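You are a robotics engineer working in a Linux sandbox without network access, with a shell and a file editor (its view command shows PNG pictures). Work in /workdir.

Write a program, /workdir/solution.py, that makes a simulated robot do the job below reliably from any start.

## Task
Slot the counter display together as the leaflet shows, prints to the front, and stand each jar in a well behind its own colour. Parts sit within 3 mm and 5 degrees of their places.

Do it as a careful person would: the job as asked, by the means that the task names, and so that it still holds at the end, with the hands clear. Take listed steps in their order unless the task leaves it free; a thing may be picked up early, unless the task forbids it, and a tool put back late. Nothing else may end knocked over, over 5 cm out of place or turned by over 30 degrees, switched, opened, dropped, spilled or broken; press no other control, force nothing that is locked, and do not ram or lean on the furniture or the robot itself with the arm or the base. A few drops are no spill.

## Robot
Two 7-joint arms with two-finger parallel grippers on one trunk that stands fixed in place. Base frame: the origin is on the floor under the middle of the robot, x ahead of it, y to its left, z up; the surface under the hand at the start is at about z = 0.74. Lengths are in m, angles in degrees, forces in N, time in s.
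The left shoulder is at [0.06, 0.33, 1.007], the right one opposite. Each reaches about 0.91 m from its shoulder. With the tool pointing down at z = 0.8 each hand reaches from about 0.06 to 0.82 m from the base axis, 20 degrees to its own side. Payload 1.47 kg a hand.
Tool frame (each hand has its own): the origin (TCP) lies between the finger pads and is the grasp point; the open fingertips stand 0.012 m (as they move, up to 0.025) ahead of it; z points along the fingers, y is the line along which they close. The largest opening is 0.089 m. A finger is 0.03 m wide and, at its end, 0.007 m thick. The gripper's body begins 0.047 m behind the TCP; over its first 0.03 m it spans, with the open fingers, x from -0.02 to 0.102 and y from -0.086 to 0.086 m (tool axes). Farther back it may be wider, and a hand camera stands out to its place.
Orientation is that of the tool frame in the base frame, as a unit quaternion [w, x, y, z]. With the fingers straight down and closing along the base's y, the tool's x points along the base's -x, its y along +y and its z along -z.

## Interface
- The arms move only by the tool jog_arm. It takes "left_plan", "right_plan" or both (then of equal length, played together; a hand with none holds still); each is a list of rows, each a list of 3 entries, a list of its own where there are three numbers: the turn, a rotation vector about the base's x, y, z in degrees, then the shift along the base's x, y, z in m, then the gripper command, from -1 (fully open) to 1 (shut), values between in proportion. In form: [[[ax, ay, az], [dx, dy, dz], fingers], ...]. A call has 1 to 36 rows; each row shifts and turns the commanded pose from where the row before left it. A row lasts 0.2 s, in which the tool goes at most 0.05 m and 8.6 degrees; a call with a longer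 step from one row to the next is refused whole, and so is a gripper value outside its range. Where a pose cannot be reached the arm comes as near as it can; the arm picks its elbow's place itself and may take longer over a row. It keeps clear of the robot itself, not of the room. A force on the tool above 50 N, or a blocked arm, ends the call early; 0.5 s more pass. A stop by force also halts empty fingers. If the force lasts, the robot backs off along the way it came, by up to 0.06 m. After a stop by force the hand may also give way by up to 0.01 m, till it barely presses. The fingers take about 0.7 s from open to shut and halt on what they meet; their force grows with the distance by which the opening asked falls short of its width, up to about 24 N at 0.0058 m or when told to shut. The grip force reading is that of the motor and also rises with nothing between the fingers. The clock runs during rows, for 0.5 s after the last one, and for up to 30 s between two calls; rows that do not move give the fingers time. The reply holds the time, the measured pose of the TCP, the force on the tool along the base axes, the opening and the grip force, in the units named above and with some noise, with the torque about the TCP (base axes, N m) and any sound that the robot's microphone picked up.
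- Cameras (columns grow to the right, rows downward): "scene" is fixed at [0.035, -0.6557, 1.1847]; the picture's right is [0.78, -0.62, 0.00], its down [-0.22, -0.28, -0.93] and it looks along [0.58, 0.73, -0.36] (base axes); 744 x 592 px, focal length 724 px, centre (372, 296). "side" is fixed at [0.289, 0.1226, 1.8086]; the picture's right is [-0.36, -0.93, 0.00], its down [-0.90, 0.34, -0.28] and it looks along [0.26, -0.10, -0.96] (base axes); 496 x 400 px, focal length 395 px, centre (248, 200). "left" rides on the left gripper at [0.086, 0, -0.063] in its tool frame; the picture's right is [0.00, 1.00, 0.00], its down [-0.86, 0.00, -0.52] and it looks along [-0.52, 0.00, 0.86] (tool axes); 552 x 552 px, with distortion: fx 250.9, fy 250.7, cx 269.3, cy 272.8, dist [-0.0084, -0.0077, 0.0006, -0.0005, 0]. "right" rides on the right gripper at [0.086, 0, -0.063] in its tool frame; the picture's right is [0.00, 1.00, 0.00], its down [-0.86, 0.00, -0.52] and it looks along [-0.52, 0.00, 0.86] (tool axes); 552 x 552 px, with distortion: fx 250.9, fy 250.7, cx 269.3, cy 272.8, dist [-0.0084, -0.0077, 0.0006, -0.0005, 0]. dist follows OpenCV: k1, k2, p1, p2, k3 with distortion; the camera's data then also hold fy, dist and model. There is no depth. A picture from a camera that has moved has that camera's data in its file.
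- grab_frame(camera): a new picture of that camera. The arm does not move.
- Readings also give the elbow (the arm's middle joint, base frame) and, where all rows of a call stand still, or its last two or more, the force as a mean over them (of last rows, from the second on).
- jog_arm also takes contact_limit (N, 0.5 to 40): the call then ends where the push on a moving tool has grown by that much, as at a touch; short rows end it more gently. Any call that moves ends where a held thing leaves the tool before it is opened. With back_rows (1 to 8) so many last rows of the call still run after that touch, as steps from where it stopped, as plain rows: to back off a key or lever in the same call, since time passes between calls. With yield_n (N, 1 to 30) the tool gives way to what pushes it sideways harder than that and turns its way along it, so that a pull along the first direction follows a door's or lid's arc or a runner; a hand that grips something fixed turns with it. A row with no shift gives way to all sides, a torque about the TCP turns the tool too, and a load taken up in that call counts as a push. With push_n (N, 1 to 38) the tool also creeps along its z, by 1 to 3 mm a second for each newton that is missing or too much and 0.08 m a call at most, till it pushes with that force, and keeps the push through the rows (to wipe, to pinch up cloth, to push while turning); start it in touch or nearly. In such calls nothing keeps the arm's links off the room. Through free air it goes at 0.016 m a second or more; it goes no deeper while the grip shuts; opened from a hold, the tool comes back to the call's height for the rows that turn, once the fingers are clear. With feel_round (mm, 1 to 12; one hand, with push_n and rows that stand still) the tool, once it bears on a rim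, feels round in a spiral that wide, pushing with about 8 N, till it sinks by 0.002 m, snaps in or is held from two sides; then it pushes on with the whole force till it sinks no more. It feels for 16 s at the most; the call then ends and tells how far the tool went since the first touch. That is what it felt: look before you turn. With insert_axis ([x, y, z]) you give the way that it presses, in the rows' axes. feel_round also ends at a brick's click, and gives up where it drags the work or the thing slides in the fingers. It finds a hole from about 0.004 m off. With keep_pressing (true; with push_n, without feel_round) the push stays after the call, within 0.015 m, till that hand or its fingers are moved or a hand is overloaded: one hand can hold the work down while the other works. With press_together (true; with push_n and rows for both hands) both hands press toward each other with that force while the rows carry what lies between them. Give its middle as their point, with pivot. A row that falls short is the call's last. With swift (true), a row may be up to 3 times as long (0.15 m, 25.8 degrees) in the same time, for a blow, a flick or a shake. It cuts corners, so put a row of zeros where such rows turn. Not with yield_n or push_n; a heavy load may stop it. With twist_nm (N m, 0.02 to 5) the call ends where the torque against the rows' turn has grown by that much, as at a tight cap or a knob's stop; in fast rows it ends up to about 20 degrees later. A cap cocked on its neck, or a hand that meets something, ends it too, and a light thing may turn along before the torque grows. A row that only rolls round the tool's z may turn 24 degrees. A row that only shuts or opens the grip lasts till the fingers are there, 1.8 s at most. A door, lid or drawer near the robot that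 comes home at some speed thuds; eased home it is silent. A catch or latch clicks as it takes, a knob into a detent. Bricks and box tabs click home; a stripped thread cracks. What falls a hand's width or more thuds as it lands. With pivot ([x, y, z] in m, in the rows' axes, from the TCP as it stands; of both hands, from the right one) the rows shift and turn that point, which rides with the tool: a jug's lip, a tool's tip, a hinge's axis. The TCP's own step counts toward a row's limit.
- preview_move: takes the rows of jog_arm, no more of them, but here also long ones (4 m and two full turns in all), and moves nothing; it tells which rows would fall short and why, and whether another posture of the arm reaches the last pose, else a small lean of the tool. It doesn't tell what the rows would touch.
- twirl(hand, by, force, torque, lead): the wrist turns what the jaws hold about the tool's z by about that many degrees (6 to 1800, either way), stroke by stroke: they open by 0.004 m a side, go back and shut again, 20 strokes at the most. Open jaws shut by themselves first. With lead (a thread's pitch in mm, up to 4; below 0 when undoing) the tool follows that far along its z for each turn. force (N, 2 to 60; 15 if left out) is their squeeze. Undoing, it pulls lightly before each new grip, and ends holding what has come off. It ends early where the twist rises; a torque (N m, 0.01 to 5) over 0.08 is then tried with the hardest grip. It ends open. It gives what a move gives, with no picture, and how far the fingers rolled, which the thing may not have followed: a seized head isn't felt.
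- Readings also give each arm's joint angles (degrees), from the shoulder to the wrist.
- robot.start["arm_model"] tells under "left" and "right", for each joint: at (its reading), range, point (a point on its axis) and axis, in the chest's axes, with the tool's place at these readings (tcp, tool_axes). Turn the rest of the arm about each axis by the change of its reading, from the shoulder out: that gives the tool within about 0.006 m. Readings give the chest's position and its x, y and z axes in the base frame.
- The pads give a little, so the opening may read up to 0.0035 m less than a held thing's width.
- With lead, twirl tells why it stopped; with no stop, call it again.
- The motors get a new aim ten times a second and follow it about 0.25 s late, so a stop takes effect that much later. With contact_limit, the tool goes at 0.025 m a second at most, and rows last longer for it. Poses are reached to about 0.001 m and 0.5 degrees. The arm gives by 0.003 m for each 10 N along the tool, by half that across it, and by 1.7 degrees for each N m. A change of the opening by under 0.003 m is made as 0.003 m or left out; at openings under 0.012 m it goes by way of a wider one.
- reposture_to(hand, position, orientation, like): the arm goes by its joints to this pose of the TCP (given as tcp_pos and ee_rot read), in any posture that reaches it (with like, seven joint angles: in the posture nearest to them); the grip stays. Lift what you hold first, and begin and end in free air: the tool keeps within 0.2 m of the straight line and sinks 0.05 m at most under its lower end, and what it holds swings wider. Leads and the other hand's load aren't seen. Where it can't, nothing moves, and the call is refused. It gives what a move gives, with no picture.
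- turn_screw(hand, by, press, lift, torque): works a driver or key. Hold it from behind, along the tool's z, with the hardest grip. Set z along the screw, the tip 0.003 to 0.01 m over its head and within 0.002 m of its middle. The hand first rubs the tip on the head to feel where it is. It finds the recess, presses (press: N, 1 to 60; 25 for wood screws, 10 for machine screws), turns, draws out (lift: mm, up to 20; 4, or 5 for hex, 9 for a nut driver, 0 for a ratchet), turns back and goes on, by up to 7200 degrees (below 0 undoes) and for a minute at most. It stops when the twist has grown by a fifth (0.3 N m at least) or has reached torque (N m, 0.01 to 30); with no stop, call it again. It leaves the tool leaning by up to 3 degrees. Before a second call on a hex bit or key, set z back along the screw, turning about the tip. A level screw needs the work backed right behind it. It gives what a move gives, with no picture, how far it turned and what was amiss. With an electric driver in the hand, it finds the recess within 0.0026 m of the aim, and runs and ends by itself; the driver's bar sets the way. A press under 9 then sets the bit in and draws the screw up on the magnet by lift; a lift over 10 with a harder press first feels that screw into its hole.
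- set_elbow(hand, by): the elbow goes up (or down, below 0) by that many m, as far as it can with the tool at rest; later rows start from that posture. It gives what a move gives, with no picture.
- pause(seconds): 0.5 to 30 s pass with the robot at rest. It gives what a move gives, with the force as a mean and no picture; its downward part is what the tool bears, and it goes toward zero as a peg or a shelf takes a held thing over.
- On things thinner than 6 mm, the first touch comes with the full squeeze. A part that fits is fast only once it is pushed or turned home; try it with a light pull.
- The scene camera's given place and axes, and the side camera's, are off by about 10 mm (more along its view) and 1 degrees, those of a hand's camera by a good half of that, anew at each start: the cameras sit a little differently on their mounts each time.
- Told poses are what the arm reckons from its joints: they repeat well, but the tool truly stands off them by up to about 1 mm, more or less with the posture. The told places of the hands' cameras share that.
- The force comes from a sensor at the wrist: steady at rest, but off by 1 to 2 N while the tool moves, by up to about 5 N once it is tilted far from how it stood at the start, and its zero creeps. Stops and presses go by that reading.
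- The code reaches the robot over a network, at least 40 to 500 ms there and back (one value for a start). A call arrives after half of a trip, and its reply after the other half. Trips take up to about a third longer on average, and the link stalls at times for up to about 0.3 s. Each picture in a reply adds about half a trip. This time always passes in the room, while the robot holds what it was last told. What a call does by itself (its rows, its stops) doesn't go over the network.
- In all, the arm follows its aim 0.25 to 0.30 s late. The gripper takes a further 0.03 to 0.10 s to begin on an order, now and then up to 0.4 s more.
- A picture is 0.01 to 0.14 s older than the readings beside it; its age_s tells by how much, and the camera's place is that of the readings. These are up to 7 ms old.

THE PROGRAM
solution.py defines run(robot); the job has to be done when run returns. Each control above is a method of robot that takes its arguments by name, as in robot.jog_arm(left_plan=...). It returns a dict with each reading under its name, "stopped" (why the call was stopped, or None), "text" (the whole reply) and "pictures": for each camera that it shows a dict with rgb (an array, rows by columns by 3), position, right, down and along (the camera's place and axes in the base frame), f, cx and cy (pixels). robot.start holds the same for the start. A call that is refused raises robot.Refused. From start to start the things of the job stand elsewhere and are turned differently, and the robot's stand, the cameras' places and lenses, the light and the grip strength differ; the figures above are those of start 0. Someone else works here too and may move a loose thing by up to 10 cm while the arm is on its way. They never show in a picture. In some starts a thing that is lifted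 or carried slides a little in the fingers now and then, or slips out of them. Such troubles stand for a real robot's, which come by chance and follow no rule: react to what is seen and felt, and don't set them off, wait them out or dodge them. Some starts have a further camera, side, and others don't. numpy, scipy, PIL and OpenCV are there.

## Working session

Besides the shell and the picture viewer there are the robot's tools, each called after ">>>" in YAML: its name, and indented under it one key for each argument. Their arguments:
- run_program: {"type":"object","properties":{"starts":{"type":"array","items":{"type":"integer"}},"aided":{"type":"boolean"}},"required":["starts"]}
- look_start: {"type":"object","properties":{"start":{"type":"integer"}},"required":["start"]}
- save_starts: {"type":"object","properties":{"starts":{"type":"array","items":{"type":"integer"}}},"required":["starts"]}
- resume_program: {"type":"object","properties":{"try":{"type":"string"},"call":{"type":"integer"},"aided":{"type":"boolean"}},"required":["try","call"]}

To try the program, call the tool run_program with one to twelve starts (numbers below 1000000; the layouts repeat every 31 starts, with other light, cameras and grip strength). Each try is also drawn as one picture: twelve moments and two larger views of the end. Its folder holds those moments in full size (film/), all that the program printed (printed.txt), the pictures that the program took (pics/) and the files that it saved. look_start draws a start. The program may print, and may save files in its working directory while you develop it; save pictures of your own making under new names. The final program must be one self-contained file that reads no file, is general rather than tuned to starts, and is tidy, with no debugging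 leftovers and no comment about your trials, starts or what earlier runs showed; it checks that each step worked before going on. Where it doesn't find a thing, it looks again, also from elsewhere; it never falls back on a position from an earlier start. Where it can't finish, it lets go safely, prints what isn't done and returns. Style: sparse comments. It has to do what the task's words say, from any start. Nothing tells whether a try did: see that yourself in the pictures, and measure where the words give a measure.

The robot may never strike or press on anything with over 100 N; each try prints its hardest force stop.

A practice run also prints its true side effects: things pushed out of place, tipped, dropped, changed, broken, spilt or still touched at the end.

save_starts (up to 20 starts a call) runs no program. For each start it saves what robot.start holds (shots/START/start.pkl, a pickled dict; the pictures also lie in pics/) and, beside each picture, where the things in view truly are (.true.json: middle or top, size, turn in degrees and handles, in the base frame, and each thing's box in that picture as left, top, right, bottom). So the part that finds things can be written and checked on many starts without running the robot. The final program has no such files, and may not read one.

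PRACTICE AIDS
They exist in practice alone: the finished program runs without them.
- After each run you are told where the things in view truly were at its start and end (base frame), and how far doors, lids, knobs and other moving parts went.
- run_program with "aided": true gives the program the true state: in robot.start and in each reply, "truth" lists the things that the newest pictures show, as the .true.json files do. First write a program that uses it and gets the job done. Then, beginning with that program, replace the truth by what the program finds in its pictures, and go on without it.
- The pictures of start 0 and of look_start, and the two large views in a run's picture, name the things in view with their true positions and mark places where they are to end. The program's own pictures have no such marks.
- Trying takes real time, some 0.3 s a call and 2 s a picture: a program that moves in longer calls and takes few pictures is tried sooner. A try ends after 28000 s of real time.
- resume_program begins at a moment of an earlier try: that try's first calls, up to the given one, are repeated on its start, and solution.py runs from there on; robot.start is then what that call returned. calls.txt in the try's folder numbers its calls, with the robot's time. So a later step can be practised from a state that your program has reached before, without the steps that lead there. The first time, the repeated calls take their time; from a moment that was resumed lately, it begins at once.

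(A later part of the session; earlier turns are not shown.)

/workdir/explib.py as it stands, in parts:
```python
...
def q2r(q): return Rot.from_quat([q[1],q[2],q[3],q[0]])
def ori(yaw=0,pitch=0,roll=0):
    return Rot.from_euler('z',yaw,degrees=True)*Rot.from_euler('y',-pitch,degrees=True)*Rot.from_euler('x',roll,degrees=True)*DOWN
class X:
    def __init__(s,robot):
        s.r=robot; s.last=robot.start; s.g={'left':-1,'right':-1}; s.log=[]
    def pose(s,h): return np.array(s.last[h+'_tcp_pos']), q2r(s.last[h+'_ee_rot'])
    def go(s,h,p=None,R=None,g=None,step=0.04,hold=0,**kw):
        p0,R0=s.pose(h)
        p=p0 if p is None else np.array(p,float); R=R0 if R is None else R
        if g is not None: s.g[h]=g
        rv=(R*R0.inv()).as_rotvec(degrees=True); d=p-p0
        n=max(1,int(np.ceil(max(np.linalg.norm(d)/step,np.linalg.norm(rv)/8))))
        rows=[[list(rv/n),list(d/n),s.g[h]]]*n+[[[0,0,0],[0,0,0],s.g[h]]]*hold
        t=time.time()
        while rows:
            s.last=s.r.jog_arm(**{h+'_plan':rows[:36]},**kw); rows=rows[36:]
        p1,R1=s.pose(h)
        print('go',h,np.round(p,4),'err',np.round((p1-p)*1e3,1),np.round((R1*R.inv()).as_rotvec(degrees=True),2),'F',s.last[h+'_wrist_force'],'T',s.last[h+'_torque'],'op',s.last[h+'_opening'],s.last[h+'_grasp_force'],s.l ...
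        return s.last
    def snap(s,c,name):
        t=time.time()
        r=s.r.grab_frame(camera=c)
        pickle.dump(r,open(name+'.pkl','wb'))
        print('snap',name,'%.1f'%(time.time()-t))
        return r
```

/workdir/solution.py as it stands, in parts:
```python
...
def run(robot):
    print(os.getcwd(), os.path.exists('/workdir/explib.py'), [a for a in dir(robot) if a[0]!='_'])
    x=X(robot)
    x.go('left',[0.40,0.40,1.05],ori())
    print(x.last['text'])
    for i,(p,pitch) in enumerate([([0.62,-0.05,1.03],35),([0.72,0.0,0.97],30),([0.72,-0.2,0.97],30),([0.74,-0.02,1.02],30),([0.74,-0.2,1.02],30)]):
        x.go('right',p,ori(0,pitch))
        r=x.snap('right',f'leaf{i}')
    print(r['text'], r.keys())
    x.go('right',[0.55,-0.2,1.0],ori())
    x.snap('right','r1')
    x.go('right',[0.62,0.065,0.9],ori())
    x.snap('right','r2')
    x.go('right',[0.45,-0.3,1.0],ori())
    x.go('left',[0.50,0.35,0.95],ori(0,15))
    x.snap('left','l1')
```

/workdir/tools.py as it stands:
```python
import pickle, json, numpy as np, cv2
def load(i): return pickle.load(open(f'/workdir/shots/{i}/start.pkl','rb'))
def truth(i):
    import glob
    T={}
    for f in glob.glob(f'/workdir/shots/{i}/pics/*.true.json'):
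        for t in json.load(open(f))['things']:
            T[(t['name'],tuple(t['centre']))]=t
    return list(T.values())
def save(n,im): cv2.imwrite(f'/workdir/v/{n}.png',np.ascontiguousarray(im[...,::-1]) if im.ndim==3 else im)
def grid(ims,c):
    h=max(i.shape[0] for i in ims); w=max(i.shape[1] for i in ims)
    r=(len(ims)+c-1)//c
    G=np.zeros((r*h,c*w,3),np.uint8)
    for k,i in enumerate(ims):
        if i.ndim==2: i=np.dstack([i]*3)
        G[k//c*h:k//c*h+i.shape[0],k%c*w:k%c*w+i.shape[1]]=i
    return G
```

>>> run_program:
  starts: [0]
  aided: true

```text
start 0: the program ran to its end; ended at 32 s after 18 calls; force stops 0; side effects: none; picture: runs/003_start0/film.png
truly, at the start (base frame, m): stepped side board middle [0.623, -0.107, 0.816], turned -90.0 degrees; stepped side board middle [0.623, -0.155, 0.816], turned -90.0 degrees; jar deck middle [0.467, 0.35, 0.756], turned -90.0 degrees; jar deck middle [0.467, 0.065, 0.756], turned -90.0 degrees; low front board middle [0.535, 0.35, 0.771], turned -90.0 degrees; riser board middle [0.646, 0.35, 0.793], turned -90.0 degrees; tall back board middle [0.702, 0.35, 0.831], turned -90.0 degrees; header sign middle [0.59, 0.35, 0.794], turned -90.0 degrees; pine bath salts jar middle [0.69, -0.229, 0.777], turned -142.0 degrees; lemon bath salts jar middle [0.54, -0.3, 0.777], turned -77.0 degrees; rose bath salts jar middle [0.47, -0.14, 0.777], turned -100.0 degrees; lake bath salts jar middle [0.68, -0.3, 0.777], turned -73.0 degrees; pine bath salts jar middle [0.554, -0.235, 0.777], turned -119.0 degrees; lemon bath salts jar middle [0.61, -0.3, 0.777], turned -69.0 degrees; rose bath salts jar middle [0.61, -0.22, 0.777], turned -92.0 degrees; lake bath salts jar middle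 [0.47, -0.26, 0.777], turned -115.0 degrees
truly, at the end (base frame, m): stepped side board middle [0.623, -0.107, 0.816], turned -90.0 degrees; stepped side board middle [0.623, -0.155, 0.816], turned -90.0 degrees; jar deck middle [0.467, 0.35, 0.756], turned -90.0 degrees; jar deck middle [0.467, 0.065, 0.756], turned -90.0 degrees; low front board middle [0.535, 0.35, 0.771], turned -90.0 degrees; riser board middle [0.646, 0.35, 0.793], turned -90.0 degrees; tall back board middle [0.702, 0.35, 0.831], turned -90.0 degrees; header sign middle [0.59, 0.35, 0.794], turned -90.0 degrees; pine bath salts jar middle [0.69, -0.229, 0.777], turned -142.0 degrees; lemon bath salts jar middle [0.54, -0.3, 0.777], turned -77.0 degrees; rose bath salts jar middle [0.47, -0.14, 0.777], turned -100.0 degrees; lake bath salts jar middle [0.68, -0.3, 0.777], turned -73.0 degrees; pine bath salts jar middle [0.554, -0.235, 0.777], turned -119.0 degrees; lemon bath salts jar middle [0.61, -0.3, 0.777], turned -69.0 degrees; rose bath salts jar middle [0.61, -0.22, 0.777], turned -92.0 degrees; lake bath salts jar middle [0.47, -0.26, 0.777], turned -115.0 degrees
/workdir/runs/003_start0 True ['Refused', 'start']
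go left [0.4  0.4  1.05] err [ 0.  -1.1 -0.4] [0.   0.   0.11] F [-0.2, 0.1, -0.2] T [-0.01, -0.03, 0.0] op 0.0888 0.0 None [] t 3.0 1.2
time_s: 3.0
left_tcp_pos: [0.4, 0.3989, 1.0496]
left_ee_rot: [0.0, -0.001, 1.0, 0.0]
left_wrist_force: [-0.2, 0.1, -0.2]
left_torque: [-0.01, -0.03, 0.0]
left_opening: 0.0888
left_grasp_force: 0.0
left_joint angles: [44.8, -37.8, -41.6, 126.8, -24.1, 83.8, -167.5]
left_elbow: [-0.0211, 0.4589, 1.2629]
right_tcp_pos: [0.4106, -0.2129, 1.0214]
right_ee_rot: [0.0, 0.0, 1.0, 0.0]
right_wrist_force: [-0.2, -0.2, -0.2]
right_torque: [0.03, -0.03, 0.0]
right_opening: 0.0888
right_grasp_force: 0.1
right_joint angles: [65.0, -28.1, -38.5, 128.3, -17.7, 75.1, -145.4]
right_elbow: [0.0469, -0.4359, 1.2851]
left joints allow a turn about the tool's z of: [60.0, -360.0]
chest position: [-0.0, -0.0001, 1.007]
chest axes: [[1.0, 0.0, 0.0], [0.0, 1.0, 0.0], [0.0, 0.0, 1.0]]
go right [ 0.62 -0.05  1.03] err [-0.4  0.  -0.5] [-0.03 -0.02  0.11] F [-2.0, 0.2, -1.2] T [-0.02, -0.37, 0.0] op 0.0888 0.0 None [] t 5.3 1.0
snap leaf0 0.8
go right [0.72 0.   0.97] err [0.2 0.  1.3] [-0.19 -0.13 -0.17] F [-1.6, 0.1, -0.9] T [-0.01, -0.28, 0.0] op 0.0888 0.0 None [] t 8.7 1.2
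snap leaf1 0.6
go right [ 0.72 -0.2   0.97] err [ 0.2  0.9 -1.5] [ 0.03  0.34 -0.11] F [-1.1, 0.0, -0.7] T [0.0, -0.21, 0.0] op 0.0888 0.0 None [] t 12.3 1.4
snap leaf2 0.8
go right [ 0.74 -0.02  1.02] err [ 0.  -0.1  0.6] [-0.11 -0.27 -0.03] F [-1.3, 0.2, -0.7] T [-0.02, -0.25, -0.01] op 0.0888 0.0 None [] t 15.1 1.0
snap leaf3 0.7
go right [ 0.74 -0.2   1.02] err [ 0.1 -0.9  0. ] [ 0.33 -0.02  0.09] F [-0.8, -0.3, -0.8] T [0.0, -0.18, 0.02] op 0.0888 0.1 None [] t 18.0 1.0
snap leaf4 0.7
taken dict_keys(['stopped', 'text', 'taken', 'truth', 'pictures'])
go right [ 0.55 -0.2   1.  ] err [-0.4  0.8  0.4] [-0.11 -0.34  0.34] F [-1.0, -0.2, -0.2] T [0.04, -0.12, 0.0] op 0.0888 0.1 None [] t 20.6 0.9
snap r1 0.7
go right [0.62  0.065 0.9  ] err [ 0.5 -1.6 -0.3] [ 0.11  0.57 -0.23] F [-0.1, 0.0, 0.2] T [0.01, 0.0, 0.01] op 0.0888 0.1 None [] t 24.7 1.5
snap r2 0.9
go right [ 0.45 -0.3   1.  ] err [ 0.9  1.7 -0.4] [-0.11  0.   -0.11] F [0.3, -0.1, -0.3] T [0.0, 0.04, 0.0] op 0.0888 0.0 None [] t 29.5 1.9
go left [0.5  0.35 0.95] err [-0.2  0.1 -0.2] [0.23 0.41 0.03] F [-0.8, -0.4, 0.1] T [0.06, -0.12, 0.02] op 0.0888 0.1 None [] t 31.2 0.8
snap l1 0.8
```

```bash
cd /workdir; ls runs/003_start0 runs/003_start0/pics; cat runs/003_start0/calls.txt | head; python3 -c "
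from tools import *
R='runs/003_start0/'
L=lambda n:list(pickle.load(open(R+n+'.pkl','rb'))['pictures'].values())[0]['rgb'][::-1,::-1]
save('a',grid([cv2.resize(L(n),None,fx=1.8,fy=1.8,interpolation=cv2.INTER_CUBIC) for n in ['leaf1','leaf2','leaf3','leaf4']],2))
save('b',grid([cv2.resize(L(n),None,fx=1.8,fy=1.8,interpolation=cv2.INTER_CUBIC) for n in ['leaf0','r1','r2','l1']],2))
"
```

```text
runs/003_start0:
calls.txt
film
film.png
l1.pkl
leaf0.pkl
leaf1.pkl
leaf2.pkl
leaf3.pkl
leaf4.pkl
pics
printed.txt
r1.pkl
r2.pkl
solution.py

runs/003_start0/pics:
000_left.json
000_left.png
000_right.json
000_right.png
000_scene.json
000_scene.png
000_side.json
000_side.png
004_right.json
004_right.png
006_right.json
006_right.png
009_right.json
009_right.png
011_right.json
011_right.png
014_right.json
014_right.png
016_right.json
016_right.png
019_right.json
019_right.png
023_left.json
023_left.png
1 3.0 s jog_arm
2 5.3 s jog_arm
3 5.8 s grab_frame
4 8.7 s jog_arm
5 9.1 s grab_frame
6 12.3 s jog_arm
7 12.8 s grab_frame
8 15.1 s jog_arm
9 15.6 s grab_frame
10 18.0 s jog_arm
```

View /workdir/v/a.png

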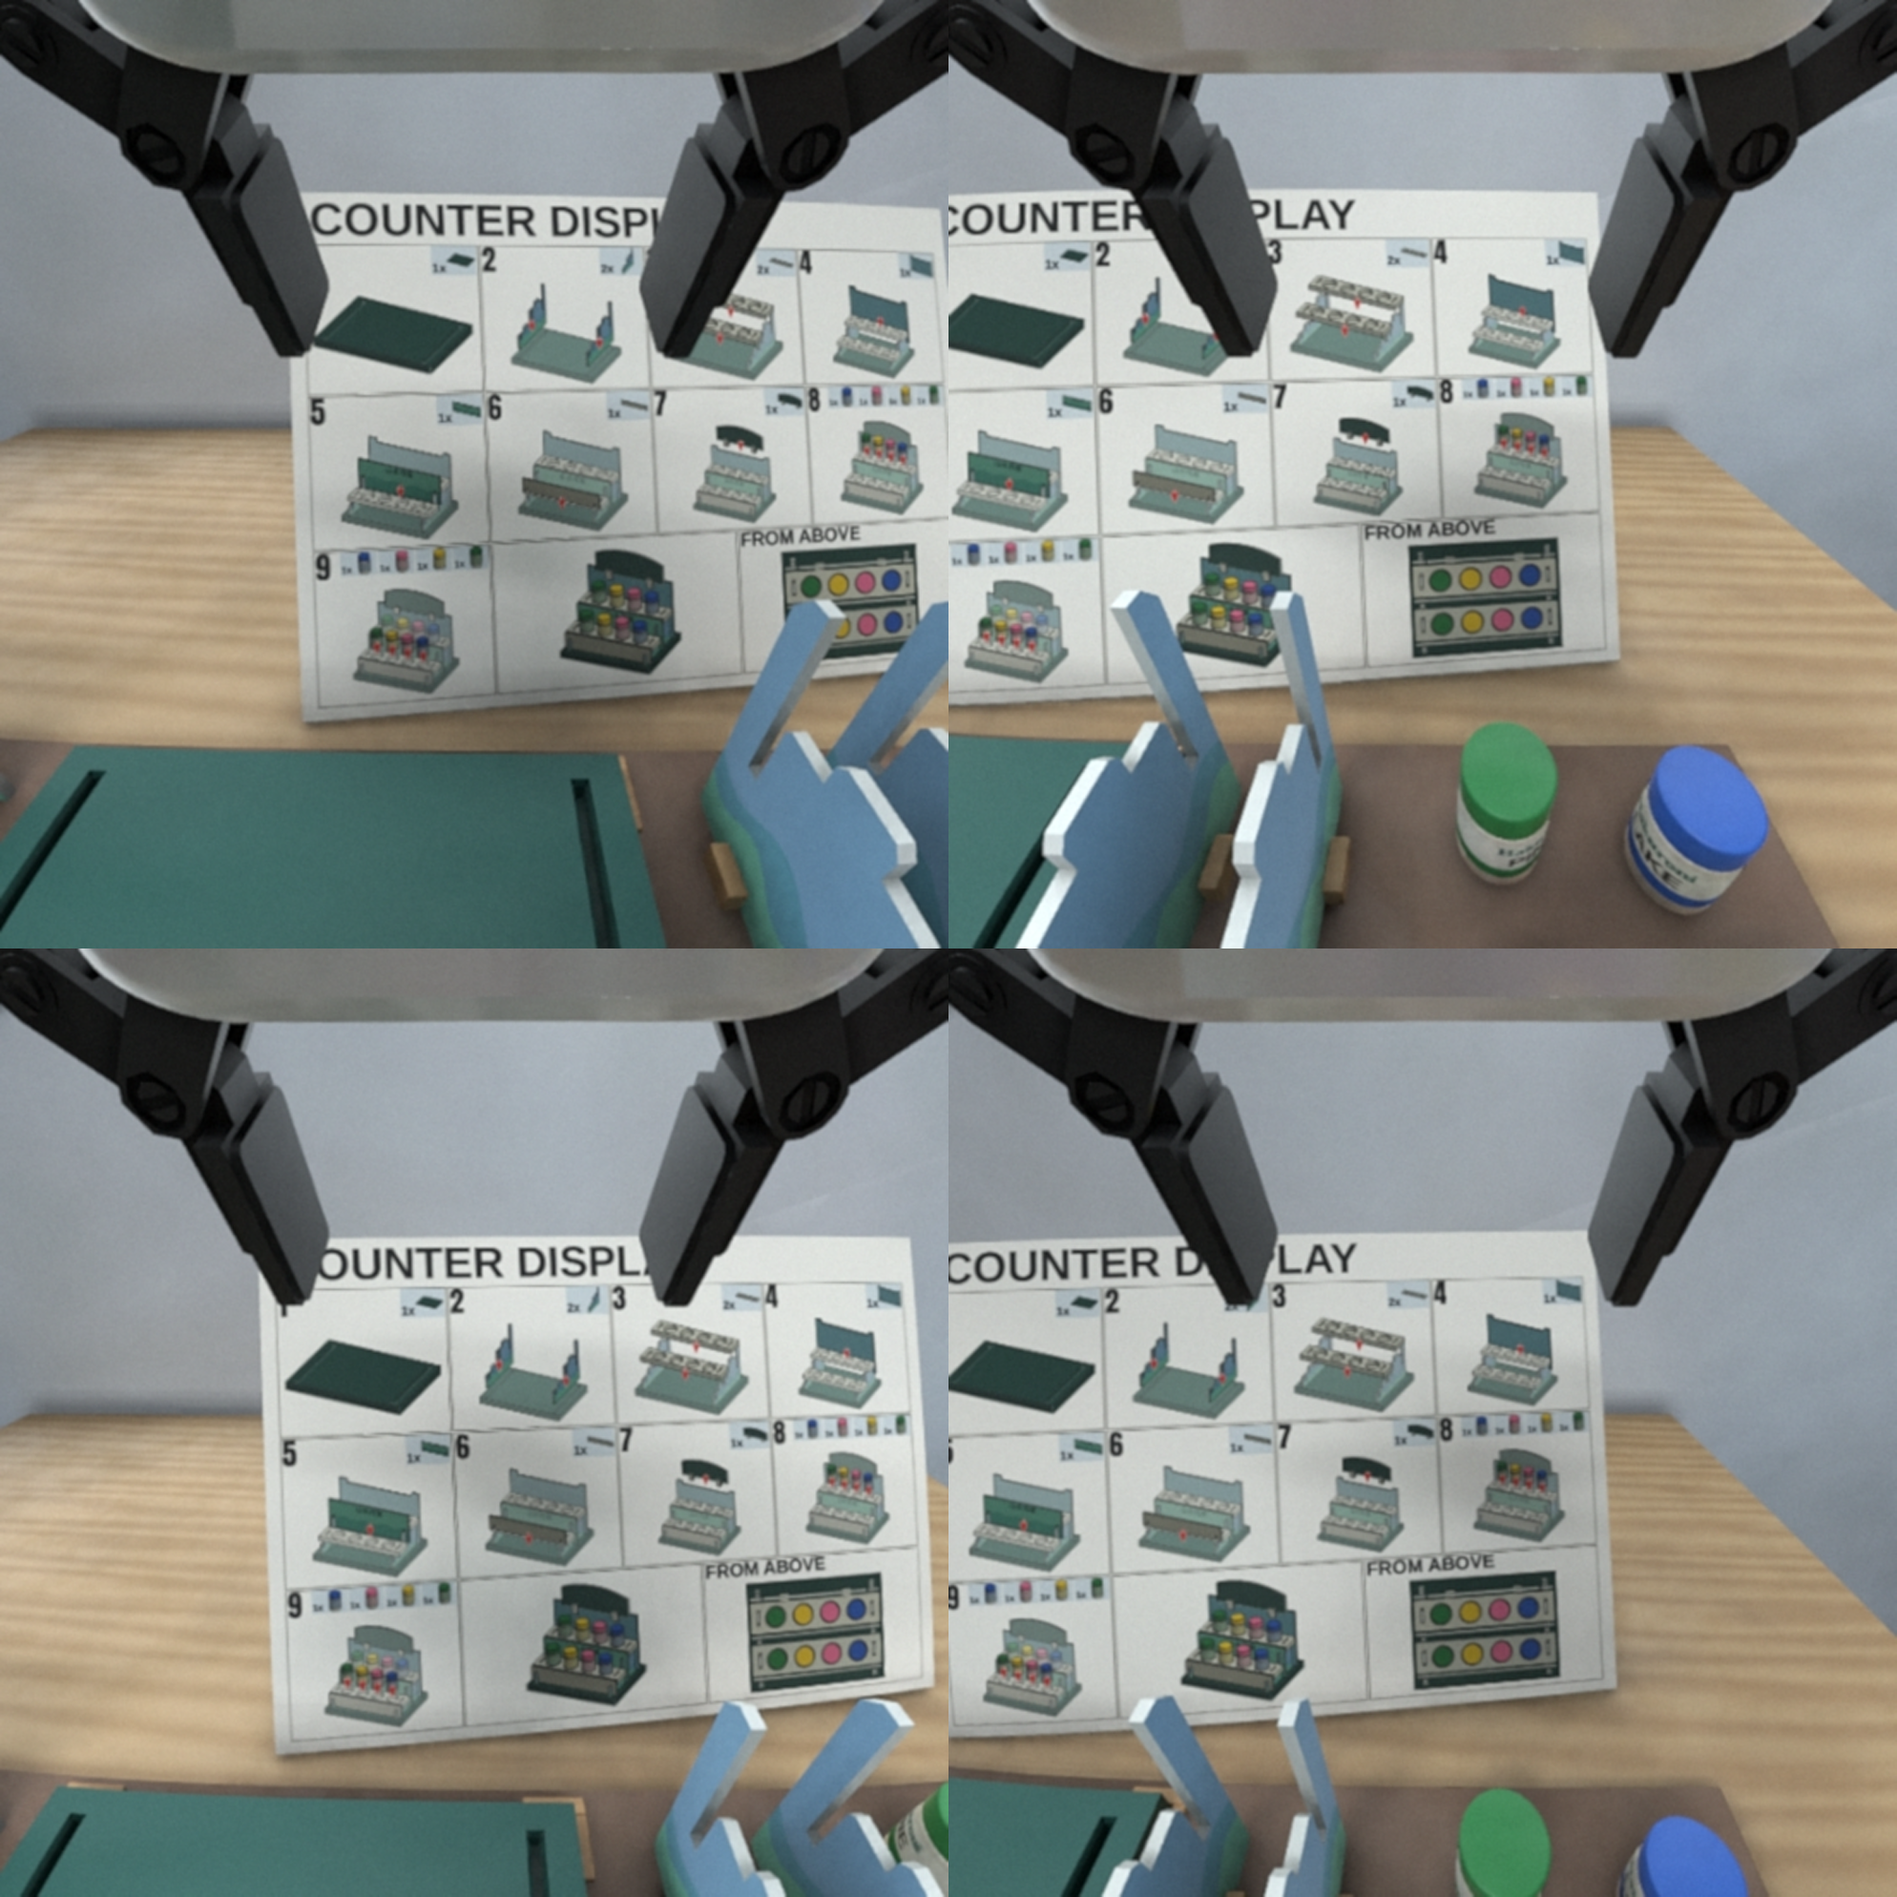

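View /workdir/v/b.png

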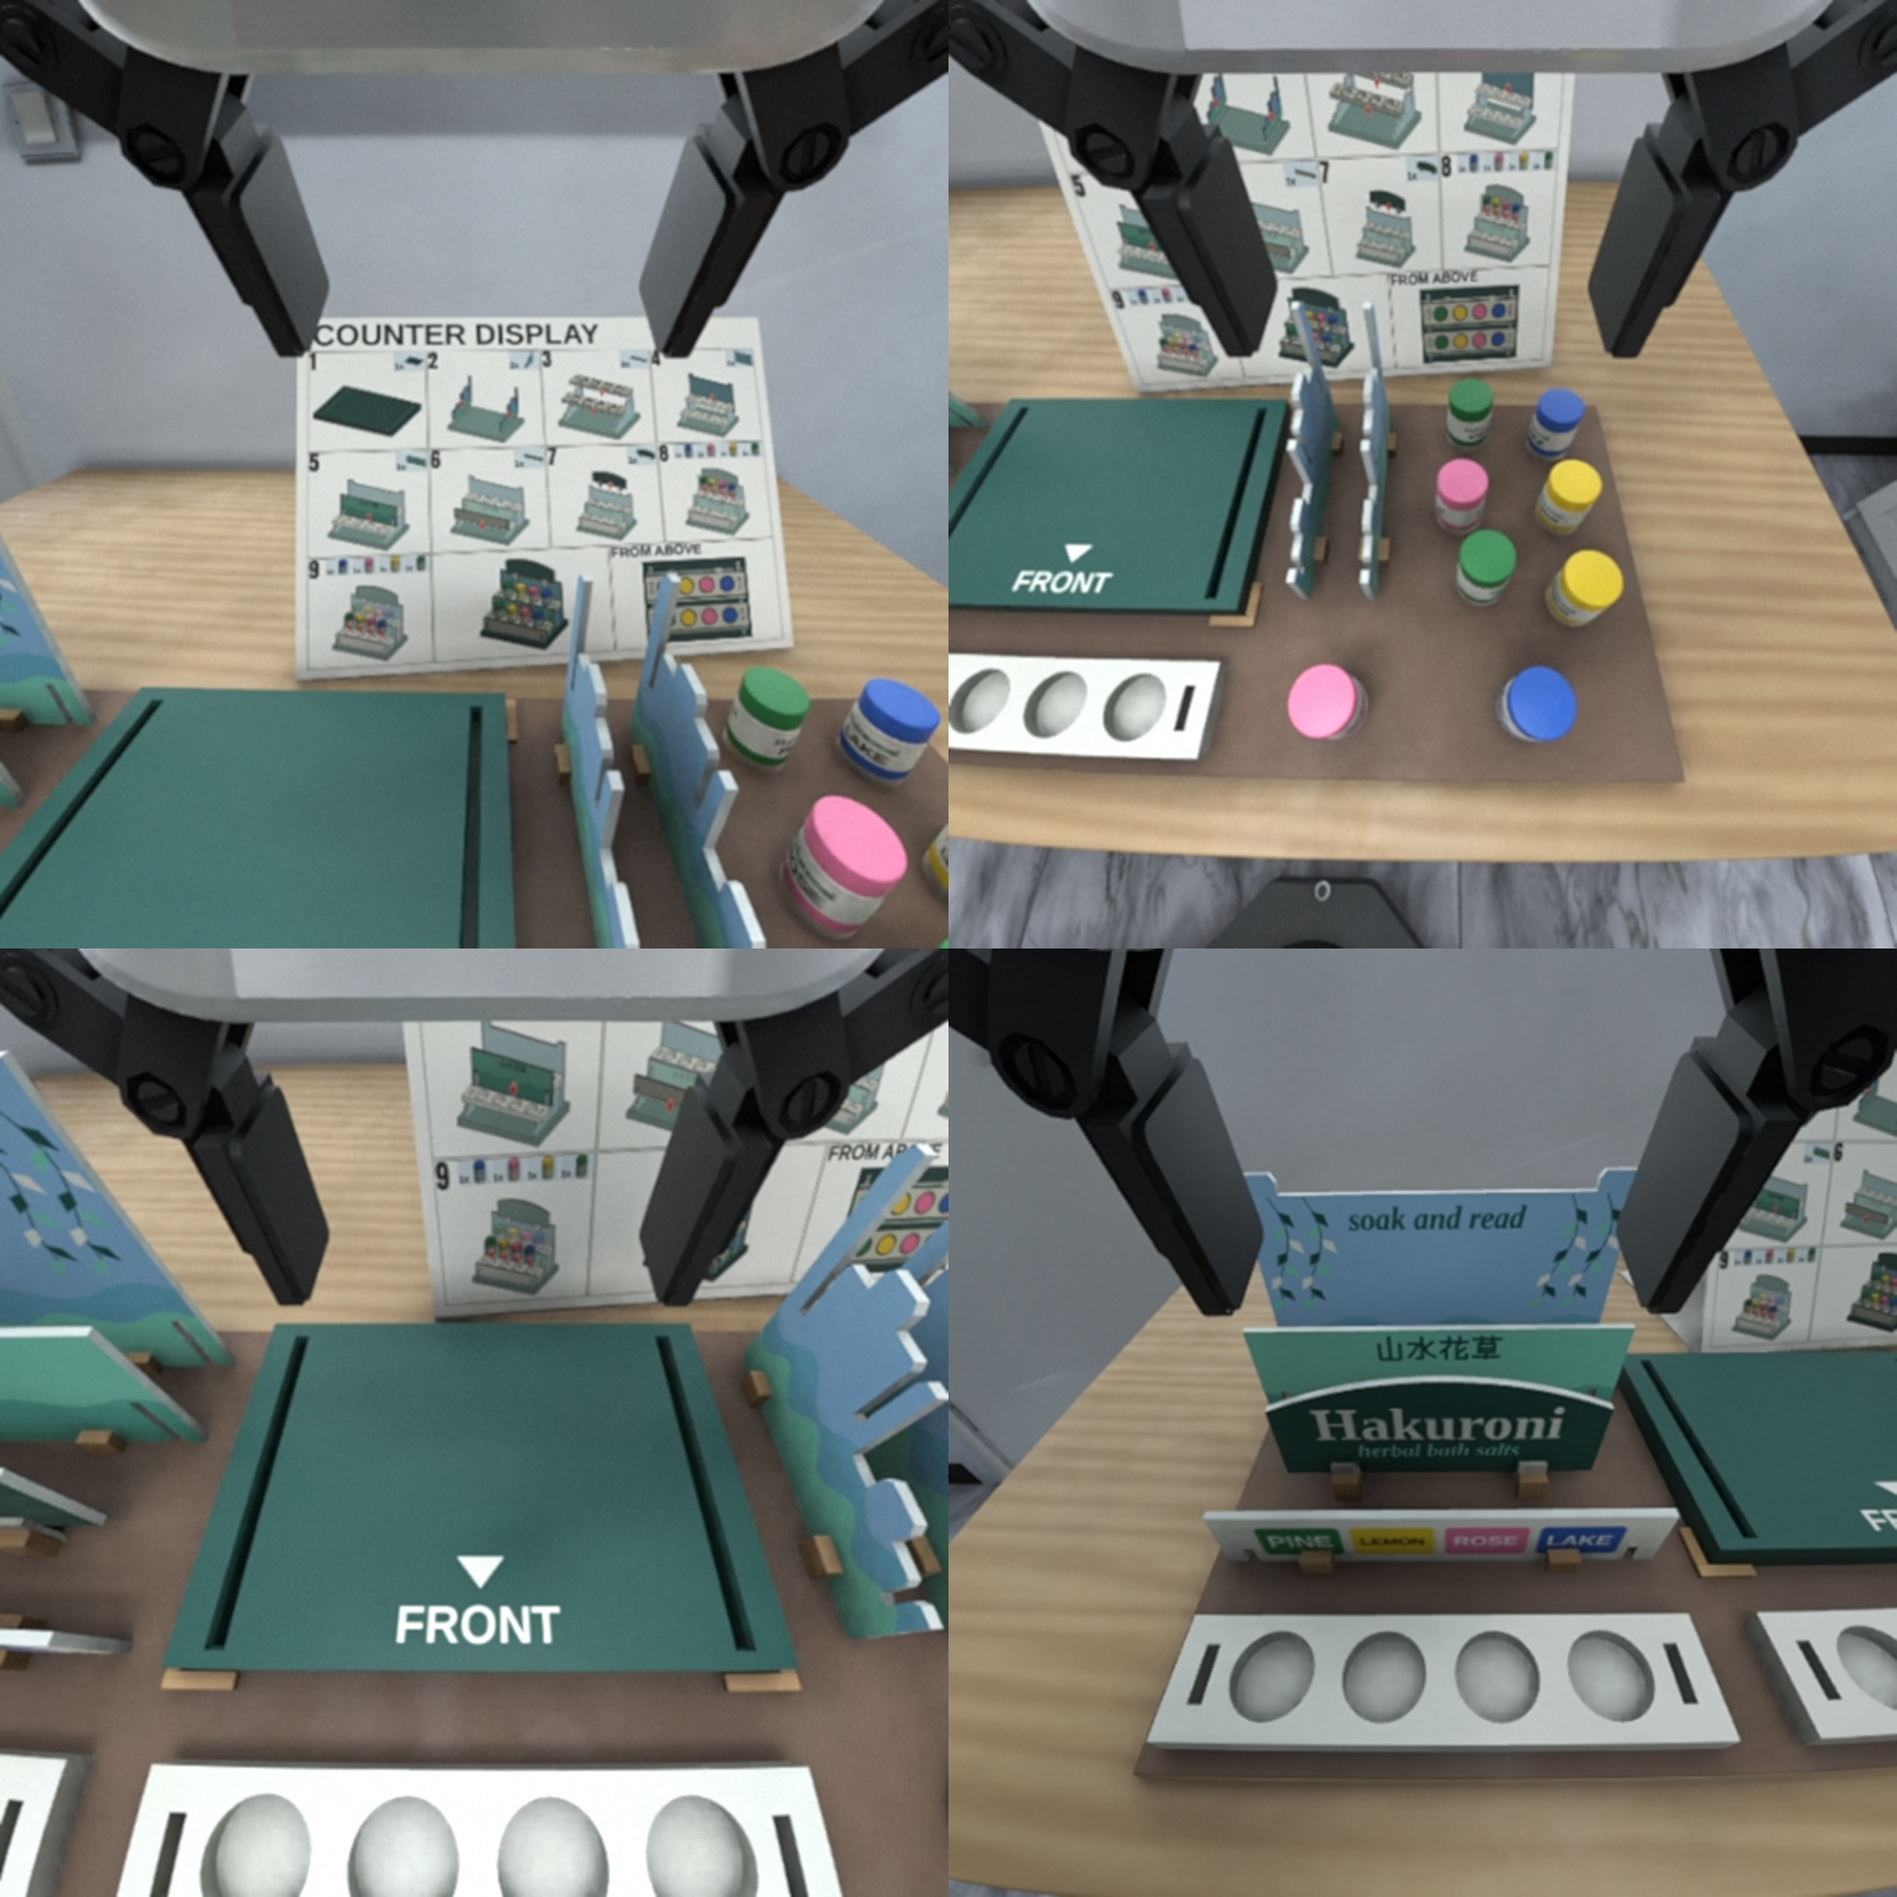

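```bash
cd /workdir; python3 - <<'E'
import re
s=open('explib.py').read()
s=s.replace("pickle.dump(r,open(name+'.pkl','wb'))","r['state']={k:v for k,v in s.last.items() if k not in('pictures','truth')}; pickle.dump(r,open(name+'.pkl','wb'))")
s=s.replace("        print('snap',name,'%.1f'%(time.time()-t))\n","")
s=s.replace("        print('go',h","        if s.verbose or s.last['stopped'] or np.linalg.norm(p1-p)>.004: print('go',h")
s=s.replace("s.log=[]","s.verbose=False")
s+='''    def camat(s,h,c,R,name,g=None):
        p=np.array(c)-R.apply([.086,0,-.063])
        s.go(h,p,R,hold=3,g=g); s.last=s.r.pause(seconds=0.5)
        return s.snap(h,name)
'''
open('explib.py','w').write(s)
E
cat explib.py > solution.py; cat >> solution.py <<'E'
def run(robot):
    x=X(robot)
    x.go('left',[0.35,0.50,1.1],ori())
    V=[([.5,-.2,1.1],0,-10,0),([.55,-.05,1.1],0,-10,0),([.55,.06,1.05],0,-15,0),([.53,.06,.95],0,-10,0),([.45,.06,.95],0,5,0),([.45,-.1,1.05],45,0,0),
       ([.6,-.08,1.05],90,-10,0),([.6,.2,1.05],-60,-10,0),([.48,.15,1.05],-30,0,0),([.62,.08,1.0],-90,10,0),([.62,.04,.9],-90,20,0),([.56,.02,.88],-70,25,0),([.55,.0,1.03],-45,0,0),
       ([.55,-.13,1.03],0,-15,0),([.5,-.3,1.02],45,0,0),([.6,-.32,.98],90,10,0),([.42,-.22,.92],0,15,0),([.40,.06,.92],0,-20,0),([.44,-.03,.89],0,-25,0)]
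    for i,(c,yaw,pitch,roll) in enumerate(V):
        if i==9: x.go('right',[.6,.05,1.05],ori(-90))
        x.camat('right',c,ori(yaw,pitch,roll),f'r{i:02d}')
    for g in (-.5,0,.5,.85,1):
        x.camat('right',[.44,-.03,.89],ori(0,-25),f'rg{g}',g=g)
    x.go('right',[0.35,-0.4,1.05],ori())
    V=[([.5,.35,1.12],0,-10,0),([.55,.1,1.1],0,-10,0),([.53,.06,.95],0,-10,0),([.48,.2,1.08],-45,0,0),([.6,.22,1.05],-90,-10,0),([.6,.0,1.08],70,0,0),([.6,.08,.95],90,15,0),([.56,.1,.88],75,25,0),([.5,.12,1.05],45,10,0),
       ([.40,.35,.95],0,10,0),([.40,.25,.86],0,25,0),([.40,.45,.86],0,25,0),([.45,.5,1.05],-45,10,0),([.6,.56,1.0],-90,15,0),([.58,.35,1.08],0,-10,0)]
    for i,(c,yaw,pitch,roll) in enumerate(V):
        x.camat('left',c,ori(yaw,pitch,roll),f'l{i:02d}')
E
```

```text
(no output)
```

>>> run_program:
  starts: [0]

```text
start 0: the program ran to its end; ended at 195 s after 120 calls; force stops 0; side effects: none; picture: runs/004_start0/film.png
truly, at the start (base frame, m): stepped side board middle [0.623, -0.107, 0.816], turned -90.0 degrees; stepped side board middle [0.623, -0.155, 0.816], turned -90.0 degrees; jar deck middle [0.467, 0.35, 0.756], turned -90.0 degrees; jar deck middle [0.467, 0.065, 0.756], turned -90.0 degrees; low front board middle [0.535, 0.35, 0.771], turned -90.0 degrees; riser board middle [0.646, 0.35, 0.793], turned -90.0 degrees; tall back board middle [0.702, 0.35, 0.831], turned -90.0 degrees; header sign middle [0.59, 0.35, 0.794], turned -90.0 degrees; pine bath salts jar middle [0.69, -0.229, 0.777], turned -142.0 degrees; lemon bath salts jar middle [0.54, -0.3, 0.777], turned -77.0 degrees; rose bath salts jar middle [0.47, -0.14, 0.777], turned -100.0 degrees; lake bath salts jar middle [0.68, -0.3, 0.777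], turned -73.0 degrees; pine bath salts jar middle [0.554, -0.235, 0.777], turned -119.0 degrees; lemon bath salts jar middle [0.61, -0.3, 0.777], turned -69.0 degrees; rose bath salts jar middle [0.61, -0.22, 0.777], turned -92.0 degrees; lake bath salts jar middle [0.47, -0.26, 0.777], turned -115.0 degrees
truly, at the end (base frame, m): stepped side board middle [0.623, -0.107, 0.816], turned -90.0 degrees; stepped side board middle [0.623, -0.155, 0.816], turned -90.0 degrees; jar deck middle [0.467, 0.35, 0.756], turned -90.0 degrees; jar deck middle [0.467, 0.065, 0.756], turned -90.0 degrees; low front board middle [0.535, 0.35, 0.771], turned -90.0 degrees; riser board middle [0.646, 0.35, 0.793], turned -90.0 degrees; tall back board middle [0.702, 0.35, 0.831], turned -90.0 degrees; header sign middle [0.59, 0.35, 0.794], turned -90.0 degrees; pine bath salts jar middle [0.69, -0.229, 0.777], turned -142.0 degrees; lemon bath salts jar middle [0.54, -0.3, 0.777], turned -77.0 degrees; rose bath salts jar middle [0.47, -0.14, 0.777], turned -100.0 degrees; lake bath salts jar middle [0.68, -0.3, 0.777], turned -73.0 degrees; pine bath salts jar middle [0.554, -0.235, 0.777], turned -119.0 degrees; lemon bath salts jar middle [0.61, -0.3, 0.777], turned -69.0 degrees; rose bath salts jar middle [0.61, -0.22, 0.777], turned -92.0 degrees; lake bath salts jar middle [0.47, -0.26, 0.777], turned -115.0 degrees
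go right [0.6168 0.06   0.9669] err [   5.3 -111.    55.3] [ 0.26 -5.24  0.2 ] F [0.3, 0.1, 0.3] T [-0.01, 0.05, 0.0] op 0.0888 0.0 None [] t 14.3 0.6
go right [ 0.6    -0.0062  0.973 ] err [-49.6 -19.1   7.6] [  5.75  -2.23 -25.47] F [-0.3, 0.1, 0.2] T [-0.01, -0.02, 0.01] op 0.0888 0.1 None [] t 32.5 0.8
go right [0.6369 0.1361 0.973 ] err [-41.  -74.5   3.8] [-0.26 -3.33 57.33] F [0.0, 0.1, 0.5] T [-0.01, 0.01, 0.0] op 0.0888 0.1 None [] t 37.9 1.7
go right [ 0.6    -0.2244  0.9329] err [-32.3 -14.6  18.6] [ -7.73   3.88 -37.73] F [0.6, -0.6, 0.7] T [0.06, 0.07, 0.0] op 0.0888 0.0 None [] t 79.2 0.8
go left [0.6    0.1462 0.973 ] err [-39.5  -5.   30. ] [-6.56 -2.58 30.41] F [-0.1, -0.3, 0.1] T [0.05, 0.0, 0.0] op 0.0888 0.1 None [] t 143.7 1.0
go left [0.5176 0.4324 1.0029] err [ -4.3   5.7 -49.1] [-1.54 -4.26 13.29] F [-0.7, 0.1, -0.1] T [-0.02, -0.09, 0.02] op 0.0888 0.1 None [] t 183.9 1.2
go left [0.6    0.4606 0.9614] err [-86.6 -22.6  -7.5] [ 1.45 -0.85 58.46] F [-0.8, -0.1, -0.1] T [0.02, -0.1, 0.03] op 0.0888 0.1 None [] t 187.4 0.6
```

```bash
cd /workdir; cat > kin.py <<'E'
import numpy as np
from scipy.spatial.transform import Rotation as Rot
def rod(a,t):
    K=np.array([[0,-a[2],a[1]],[a[2],0,-a[0]],[-a[1],a[0],0]])
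    return np.eye(3)+np.sin(t)*K+(1-np.cos(t))*K@K
class Arm:
    def __init__(s,start,h):
        m=start['arm_model'][h]
        s.q0=np.radians(m['at']); s.lim=np.radians(m['range'])
        s.P=np.array(m['point'])+np.array(start['chest position']); s.A=np.array(m['axis']); s.A/=np.linalg.norm(s.A,axis=1)[:,None]
        s.t=np.array(m['tcp'])+np.array(start['chest position']); s.R=Rot.from_matrix(np.array(m['tool_axes']).T).as_matrix()
    def fk(s,q,full=False):
        R=np.eye(3); t=np.zeros(3); P=[];A=[]
        for i in range(7):
            P.append(R@s.P[i]+t); A.append(R@s.A[i])
            Q=rod(s.A[i],q[i]-s.q0[i]); t=t+R@(s.P[i]-Q@s.P[i]); R=R@Q
        p=R@s.t+t
        return (p,R@s.R,np.array(P),np.array(A)) if full else (p,R@s.R)
E
python3 - <<'E'
from tools import *
from kin import *
from explib import q2r
import glob
st=load(0)
arms={h:Arm(st,h) for h in('left','right')}
for f in sorted(glob.glob('runs/004_start0/*.pkl')):
    r=pickle.load(open(f,'rb')); h=list(r['pictures'])[0]; s=r['state']; c=r['pictures'][h]
    R=q2r(s[h+'_ee_rot']); p=np.array(s[h+'_tcp_pos'])
    Rc=np.array([c['right'],c['down'],c['along']]).T
    q=s[h+'_joint angles']; pf,Rf=arms[h].fk(np.radians(q))
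    print(f[-7:-4],np.round(p,3),q,np.round(R.inv().apply(c['position']-p)*1e3,1),np.round(Rot.from_matrix(R.inv().as_matrix()@Rc).as_euler('xyz',degrees=True),2),np.round((pf-p)*1e3,1),s[h+'_opening'])
print({k:v for k,v in c.items() if k!='rgb'})
E
```

```text
l00 [0.574 0.35  1.042] [124.6, -40.3, -98.2, 80.3, -36.2, 101.4, -157.5] [ 86.1  -0.8 -62.5] [-3.103e+01  3.000e-02  9.000e+01] [-0.2  0.2  0.4] 0.0888
l01 [0.624 0.1   1.023] [175.3, -59.6, -99.8, 42.6, -55.2, 113.6, -138.5] [ 86.3  -0.6 -62.3] [-3.110e+01 -1.000e-02  8.998e+01] [ 0.  0. -0.] 0.0888
l02 [0.604 0.06  0.873] [164.7, -68.7, -99.9, 70.9, -58.7, 94.3, -126.6] [ 86.2  -0.5 -62.6] [-3.113e+01  6.000e-02  8.996e+01] [-0.1  0.   0.4] 0.0888
l03 [0.541 0.139 1.017] [138.0, -59.5, -76.0, 94.9, -57.9, 99.2, -165.4] [ 85.9  -0.7 -62.5] [-3.105e+01  5.000e-02  9.000e+01] [-0.6 -0.6  0. ] 0.0888
l04 [0.56  0.141 1.003] [153.6, -84.8, -57.1, 87.8, -85.8, 126.1, -175.4] [ 85.8  -0.1 -62.5] [-3.106e+01 -8.000e-02  9.006e+01] [-0.2  0.1  0.1] 0.0888
l05 [0.63  0.08  1.017] [169.6, -77.3, -62.7, 61.2, -91.6, 119.7, -56.6] [ 86.7   0.  -62.3] [-3.119e+01  4.000e-02  9.004e+01] [-0.1 -0.1  0.6] 0.0888
l06 [0.6   0.18  0.912] [151.9, -86.1, -70.0, 88.6, -94.9, 123.1, -32.0] [ 87.1   0.3 -62.5] [-3.115e+01 -4.000e-02  9.002e+01] [ 0.4 -0.   0.3] 0.0888
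l07 [0.587 0.201 0.859] [146.5, -87.5, -77.6, 101.8, -101.8, 120.9, -42.2] [ 86.9  -0.1 -62.6] [-3.122e+01  9.000e-02  9.003e+01] [ 0.1 -0.1  0.3] 0.0888
l08 [0.568 0.187 1.003] [143.9, -83.1, -59.3, 98.4, -88.5, 122.4, -73.4] [ 86.7  -0.5 -62.4] [-3.107e+01  9.000e-02  9.002e+01] [ 0.  -0.2 -0.1] 0.0888
l09 [0.495 0.35  0.903] [100.5, -98.2, -65.3, 132.4, -87.7, 107.7, -129.4] [ 86.1  -0.4 -62.4] [-3.109e+01  2.000e-02  9.002e+01] [0.3 0.5 0.4] 0.0888
l10 [0.505 0.25  0.839] [102.8, -94.3, -81.2, 145.0, -107.9, 88.7, -113.9] [ 86.5  -0.6 -62.4] [-3.111e+01  3.000e-02  9.002e+01] [ 0.2 -0.2  0.1] 0.0888
l11 [0.505 0.45  0.839] [72.4, -95.5, -83.7, 142.7, -102.8, 77.3, -144.3] [ 86.5  -0.7 -62.4] [-31.07  -0.    90.05] [ 0.1 -0.7  0.3] 0.0888
l12 [0.513 0.438 0.954] [99.7, -107.6, -52.9, 123.0, -89.0, 116.4, -175.3] [ 86.2  -0.6 -62.2] [-3.106e+01  9.000e-02  9.005e+01] [-0.2  0.   0. ] 0.0888
l13 [0.513 0.438 0.954] [99.7, -107.6, -52.9, 123.0, -89.0, 116.4, -175.3] [ 86.1  -0.7 -62.2] [-3.106e+01  9.000e-02  9.005e+01] [-0.2 -0.1  0. ] 0.0888
l14 [0.654 0.35  1.002] [146.5, -74.6, -68.3, 54.9, -84.1, 125.1, -152.9] [ 86.2  -0.6 -62.5] [-3.114e+01  5.000e-02  8.994e+01] [-0.1 -0.1 -0.1] 0.0888
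r00 [ 0.573 -0.2    1.024] [40.9, 22.4, -35.9, 81.3, 13.9, 90.4, -174.9] [ 85.3   0.9 -63.9] [-3.110e+01  8.000e-02  8.997e+01] [ 0.3 -0.8 -0.2] 0.0888
r01 [ 0.622 -0.051  1.022] [21.7, 53.4, 11.1, 26.8, -4.3, 108.8, -152.2] [ 85.4   1.3 -63.4] [-3.113e+01 -4.000e-02  9.007e+01] [-0.  -0.4 -0.3] 0.0888
r02 [ 0.622 -0.051  1.022] [21.7, 53.4, 11.1, 26.8, -4.3, 108.8, -152.2] [ 85.4   1.3 -63.4] [-3.113e+01 -4.000e-02  9.008e+01] [-0.  -0.4 -0.3] 0.0888
r03 [0.604 0.059 0.873] [30.0, 58.8, 9.4, 42.3, -2.3, 87.4, -144.4] [ 85.2   1.1 -63.7] [-3.104e+01  5.000e-02  9.001e+01] [-0.6  0.4 -0.2] 0.0888
r04 [0.541 0.06  0.895] [33.4, 29.9, 8.2, 89.6, -8.4, 57.3, -135.1] [ 85.2   1.2 -63.4] [-3.108e+01 -4.000e-02  8.998e+01] [-0.1 -0.3 -0.6] 0.0888
r05 [ 0.51  -0.039  0.986] [-23.1, 25.7, 67.9, 97.7, -25.0, 73.7, -174.8] [ 84.5   0.  -63.5] [-3.118e+01  8.000e-02  9.008e+01] [-0.2  0.3 -0.1] 0.0888
r06 [ 0.55  -0.025  0.981] [-12.1, 78.1, 111.7, 77.8, -83.0, 117.6, -175.2] [ 84.5  -0.6 -63.8] [-3.111e+01  7.000e-02  9.002e+01] [ 0.2  0.  -0.3] 0.0888
r07 [0.596 0.062 0.977] [24.7, 71.3, 99.1, 18.1, -85.8, 114.3, -131.2] [ 85.1   1.2 -63.7] [-31.11   0.11  90.03] [-0.3  0.  -0.5] 0.0888
r08 [0.555 0.107 0.987] [12.9, 71.0, 99.2, 48.8, -81.4, 109.1, -85.2] [ 85.8   1.6 -63.7] [-3.099e+01 -1.000e-02  9.002e+01] [ 0.3 -0.1  0.2] 0.0888
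r09 [ 0.621 -0.015  0.954] [26.9, 44.2, 10.8, 55.2, -15.8, 87.3, -53.1] [ 87.3   1.3 -63.7] [-31.1   -0.11  90.04] [-0.1  0.4 -0. ] 0.0888
r10 [ 0.62  -0.062  0.87 ] [27.2, 44.7, 7.4, 68.2, -22.3, 79.7, -50.8] [ 87.2   1.3 -64.1] [-3.118e+01 -4.000e-02  9.000e+01] [ 0.4 -0.1 -0.1] 0.0888
r11 [ 0.596 -0.078  0.858] [27.0, 34.5, 8.6, 88.8, -31.7, 67.2, -60.5] [ 86.3   1.6 -64. ] [-3.107e+01 -6.000e-02  9.002e+01] [-0.1 -0.2  0.2] 0.0888
r12 [ 0.611 -0.061  0.968] [11.1, 29.9, 20.6, 78.2, -10.8, 73.7, -102.6] [ 86.2   1.6 -63.9] [-3.101e+01 -5.000e-02  9.001e+01] [-0.1 -0.4 -0.1] 0.0888
r13 [ 0.617 -0.13   0.946] [2.6, 42.8, 27.0, 61.1, -11.9, 93.9, -153.9] [ 85.5   0.9 -64.3] [-3.103e+01  6.000e-02  9.003e+01] [-0.  -0.4 -0. ] 0.0888
r14 [ 0.561 -0.24   0.958] [-57.3, 61.6, 99.9, 103.9, -59.8, 91.7, -175.4] [ 84.4   0.  -63.9] [-3.108e+01  5.000e-02  9.008e+01] [-0.  -0.1 -0.2] 0.0888
r15 [ 0.567 -0.238  0.952] [-44.4, 95.1, 122.4, 101.7, -87.4, 121.2, -175.4] [ 84.8  -0.1 -63.5] [-3.122e+01  9.000e-02  9.003e+01] [-0.4  0.3 -0.5] 0.0888
r16 [ 0.519 -0.221  0.882] [-60.8, 98.8, 110.5, 131.4, -97.8, 105.5, -114.5] [ 84.9   1.1 -63.5] [-3.114e+01  3.000e-02  9.005e+01] [-0.1 -0.1  0.6] 0.0888
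r17 [0.459 0.06  0.832] [-5.7, 95.5, 105.9, 80.3, -78.2, 110.0, -101.0] [ 85.3   0.8 -64.1] [-31.11   0.09  89.95] [-0.5  0.  -0.2] 0.0888
r18 [ 0.492 -0.03   0.796] [-17.6, 100.0, 104.4, 83.3, -77.6, 112.5, -109.4] [ 85.2   1.  -64.1] [-3.105e+01  6.000e-02  9.002e+01] [-0.5  0.3 -0.3] 0.0888
0.5 [ 0.491 -0.03   0.796] [-17.4, 99.6, 104.2, 83.1, -77.6, 112.8, -109.1] [ 85.5   1.2 -64.5] [-3.112e+01  4.000e-02  8.994e+01] [ 0.7 -0.5  0.1] 0.0667
0.5 [ 0.491 -0.03   0.797] [-17.8, 99.7, 104.3, 83.8, -77.6, 112.5, -109.1] [ 85.3   1.  -64. ] [-3.109e+01 -2.000e-02  8.998e+01] [ 0.  -0.2  0.1] 0.0221
.85 [ 0.491 -0.03   0.796] [-17.4, 99.5, 104.1, 83.1, -77.5, 112.7, -109.1] [ 85.2   1.1 -64.4] [-3.100e+01  5.000e-02  8.993e+01] [ 0.7 -0.4 -0. ] 0.0059
rg0 [ 0.491 -0.03   0.796] [-17.2, 99.7, 104.3, 82.7, -77.3, 112.9, -109.8] [ 85.3   1.2 -64.3] [-31.09   0.    89.97] [-0.1  0.3  0.2] 0.0449
rg1 [ 0.491 -0.03   0.796] [-17.2, 99.6, 104.1, 82.7, -77.2, 112.8, -109.8] [ 85.    0.8 -64.2] [-31.11   0.12  90.09] [-0.3  0.4 -0.5] 0.0
{'position': array([ 0.442 , -0.0298,  0.8908]), 'right': array([-0.0059,  1.    ,  0.0011]), 'down': array([0.9949, 0.0058, 0.1013]), 'along': array([ 0.1013,  0.0017, -0.9949]), 'f': 250.9, 'cx': 269.3, 'cy': 272.8, 'fy': 250.7, 'dist': array([-0.0084, -0.0077,  0.0006, -0.0005,  0.    ]), 'model': 'radial', 'age_s': 0.089}
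```

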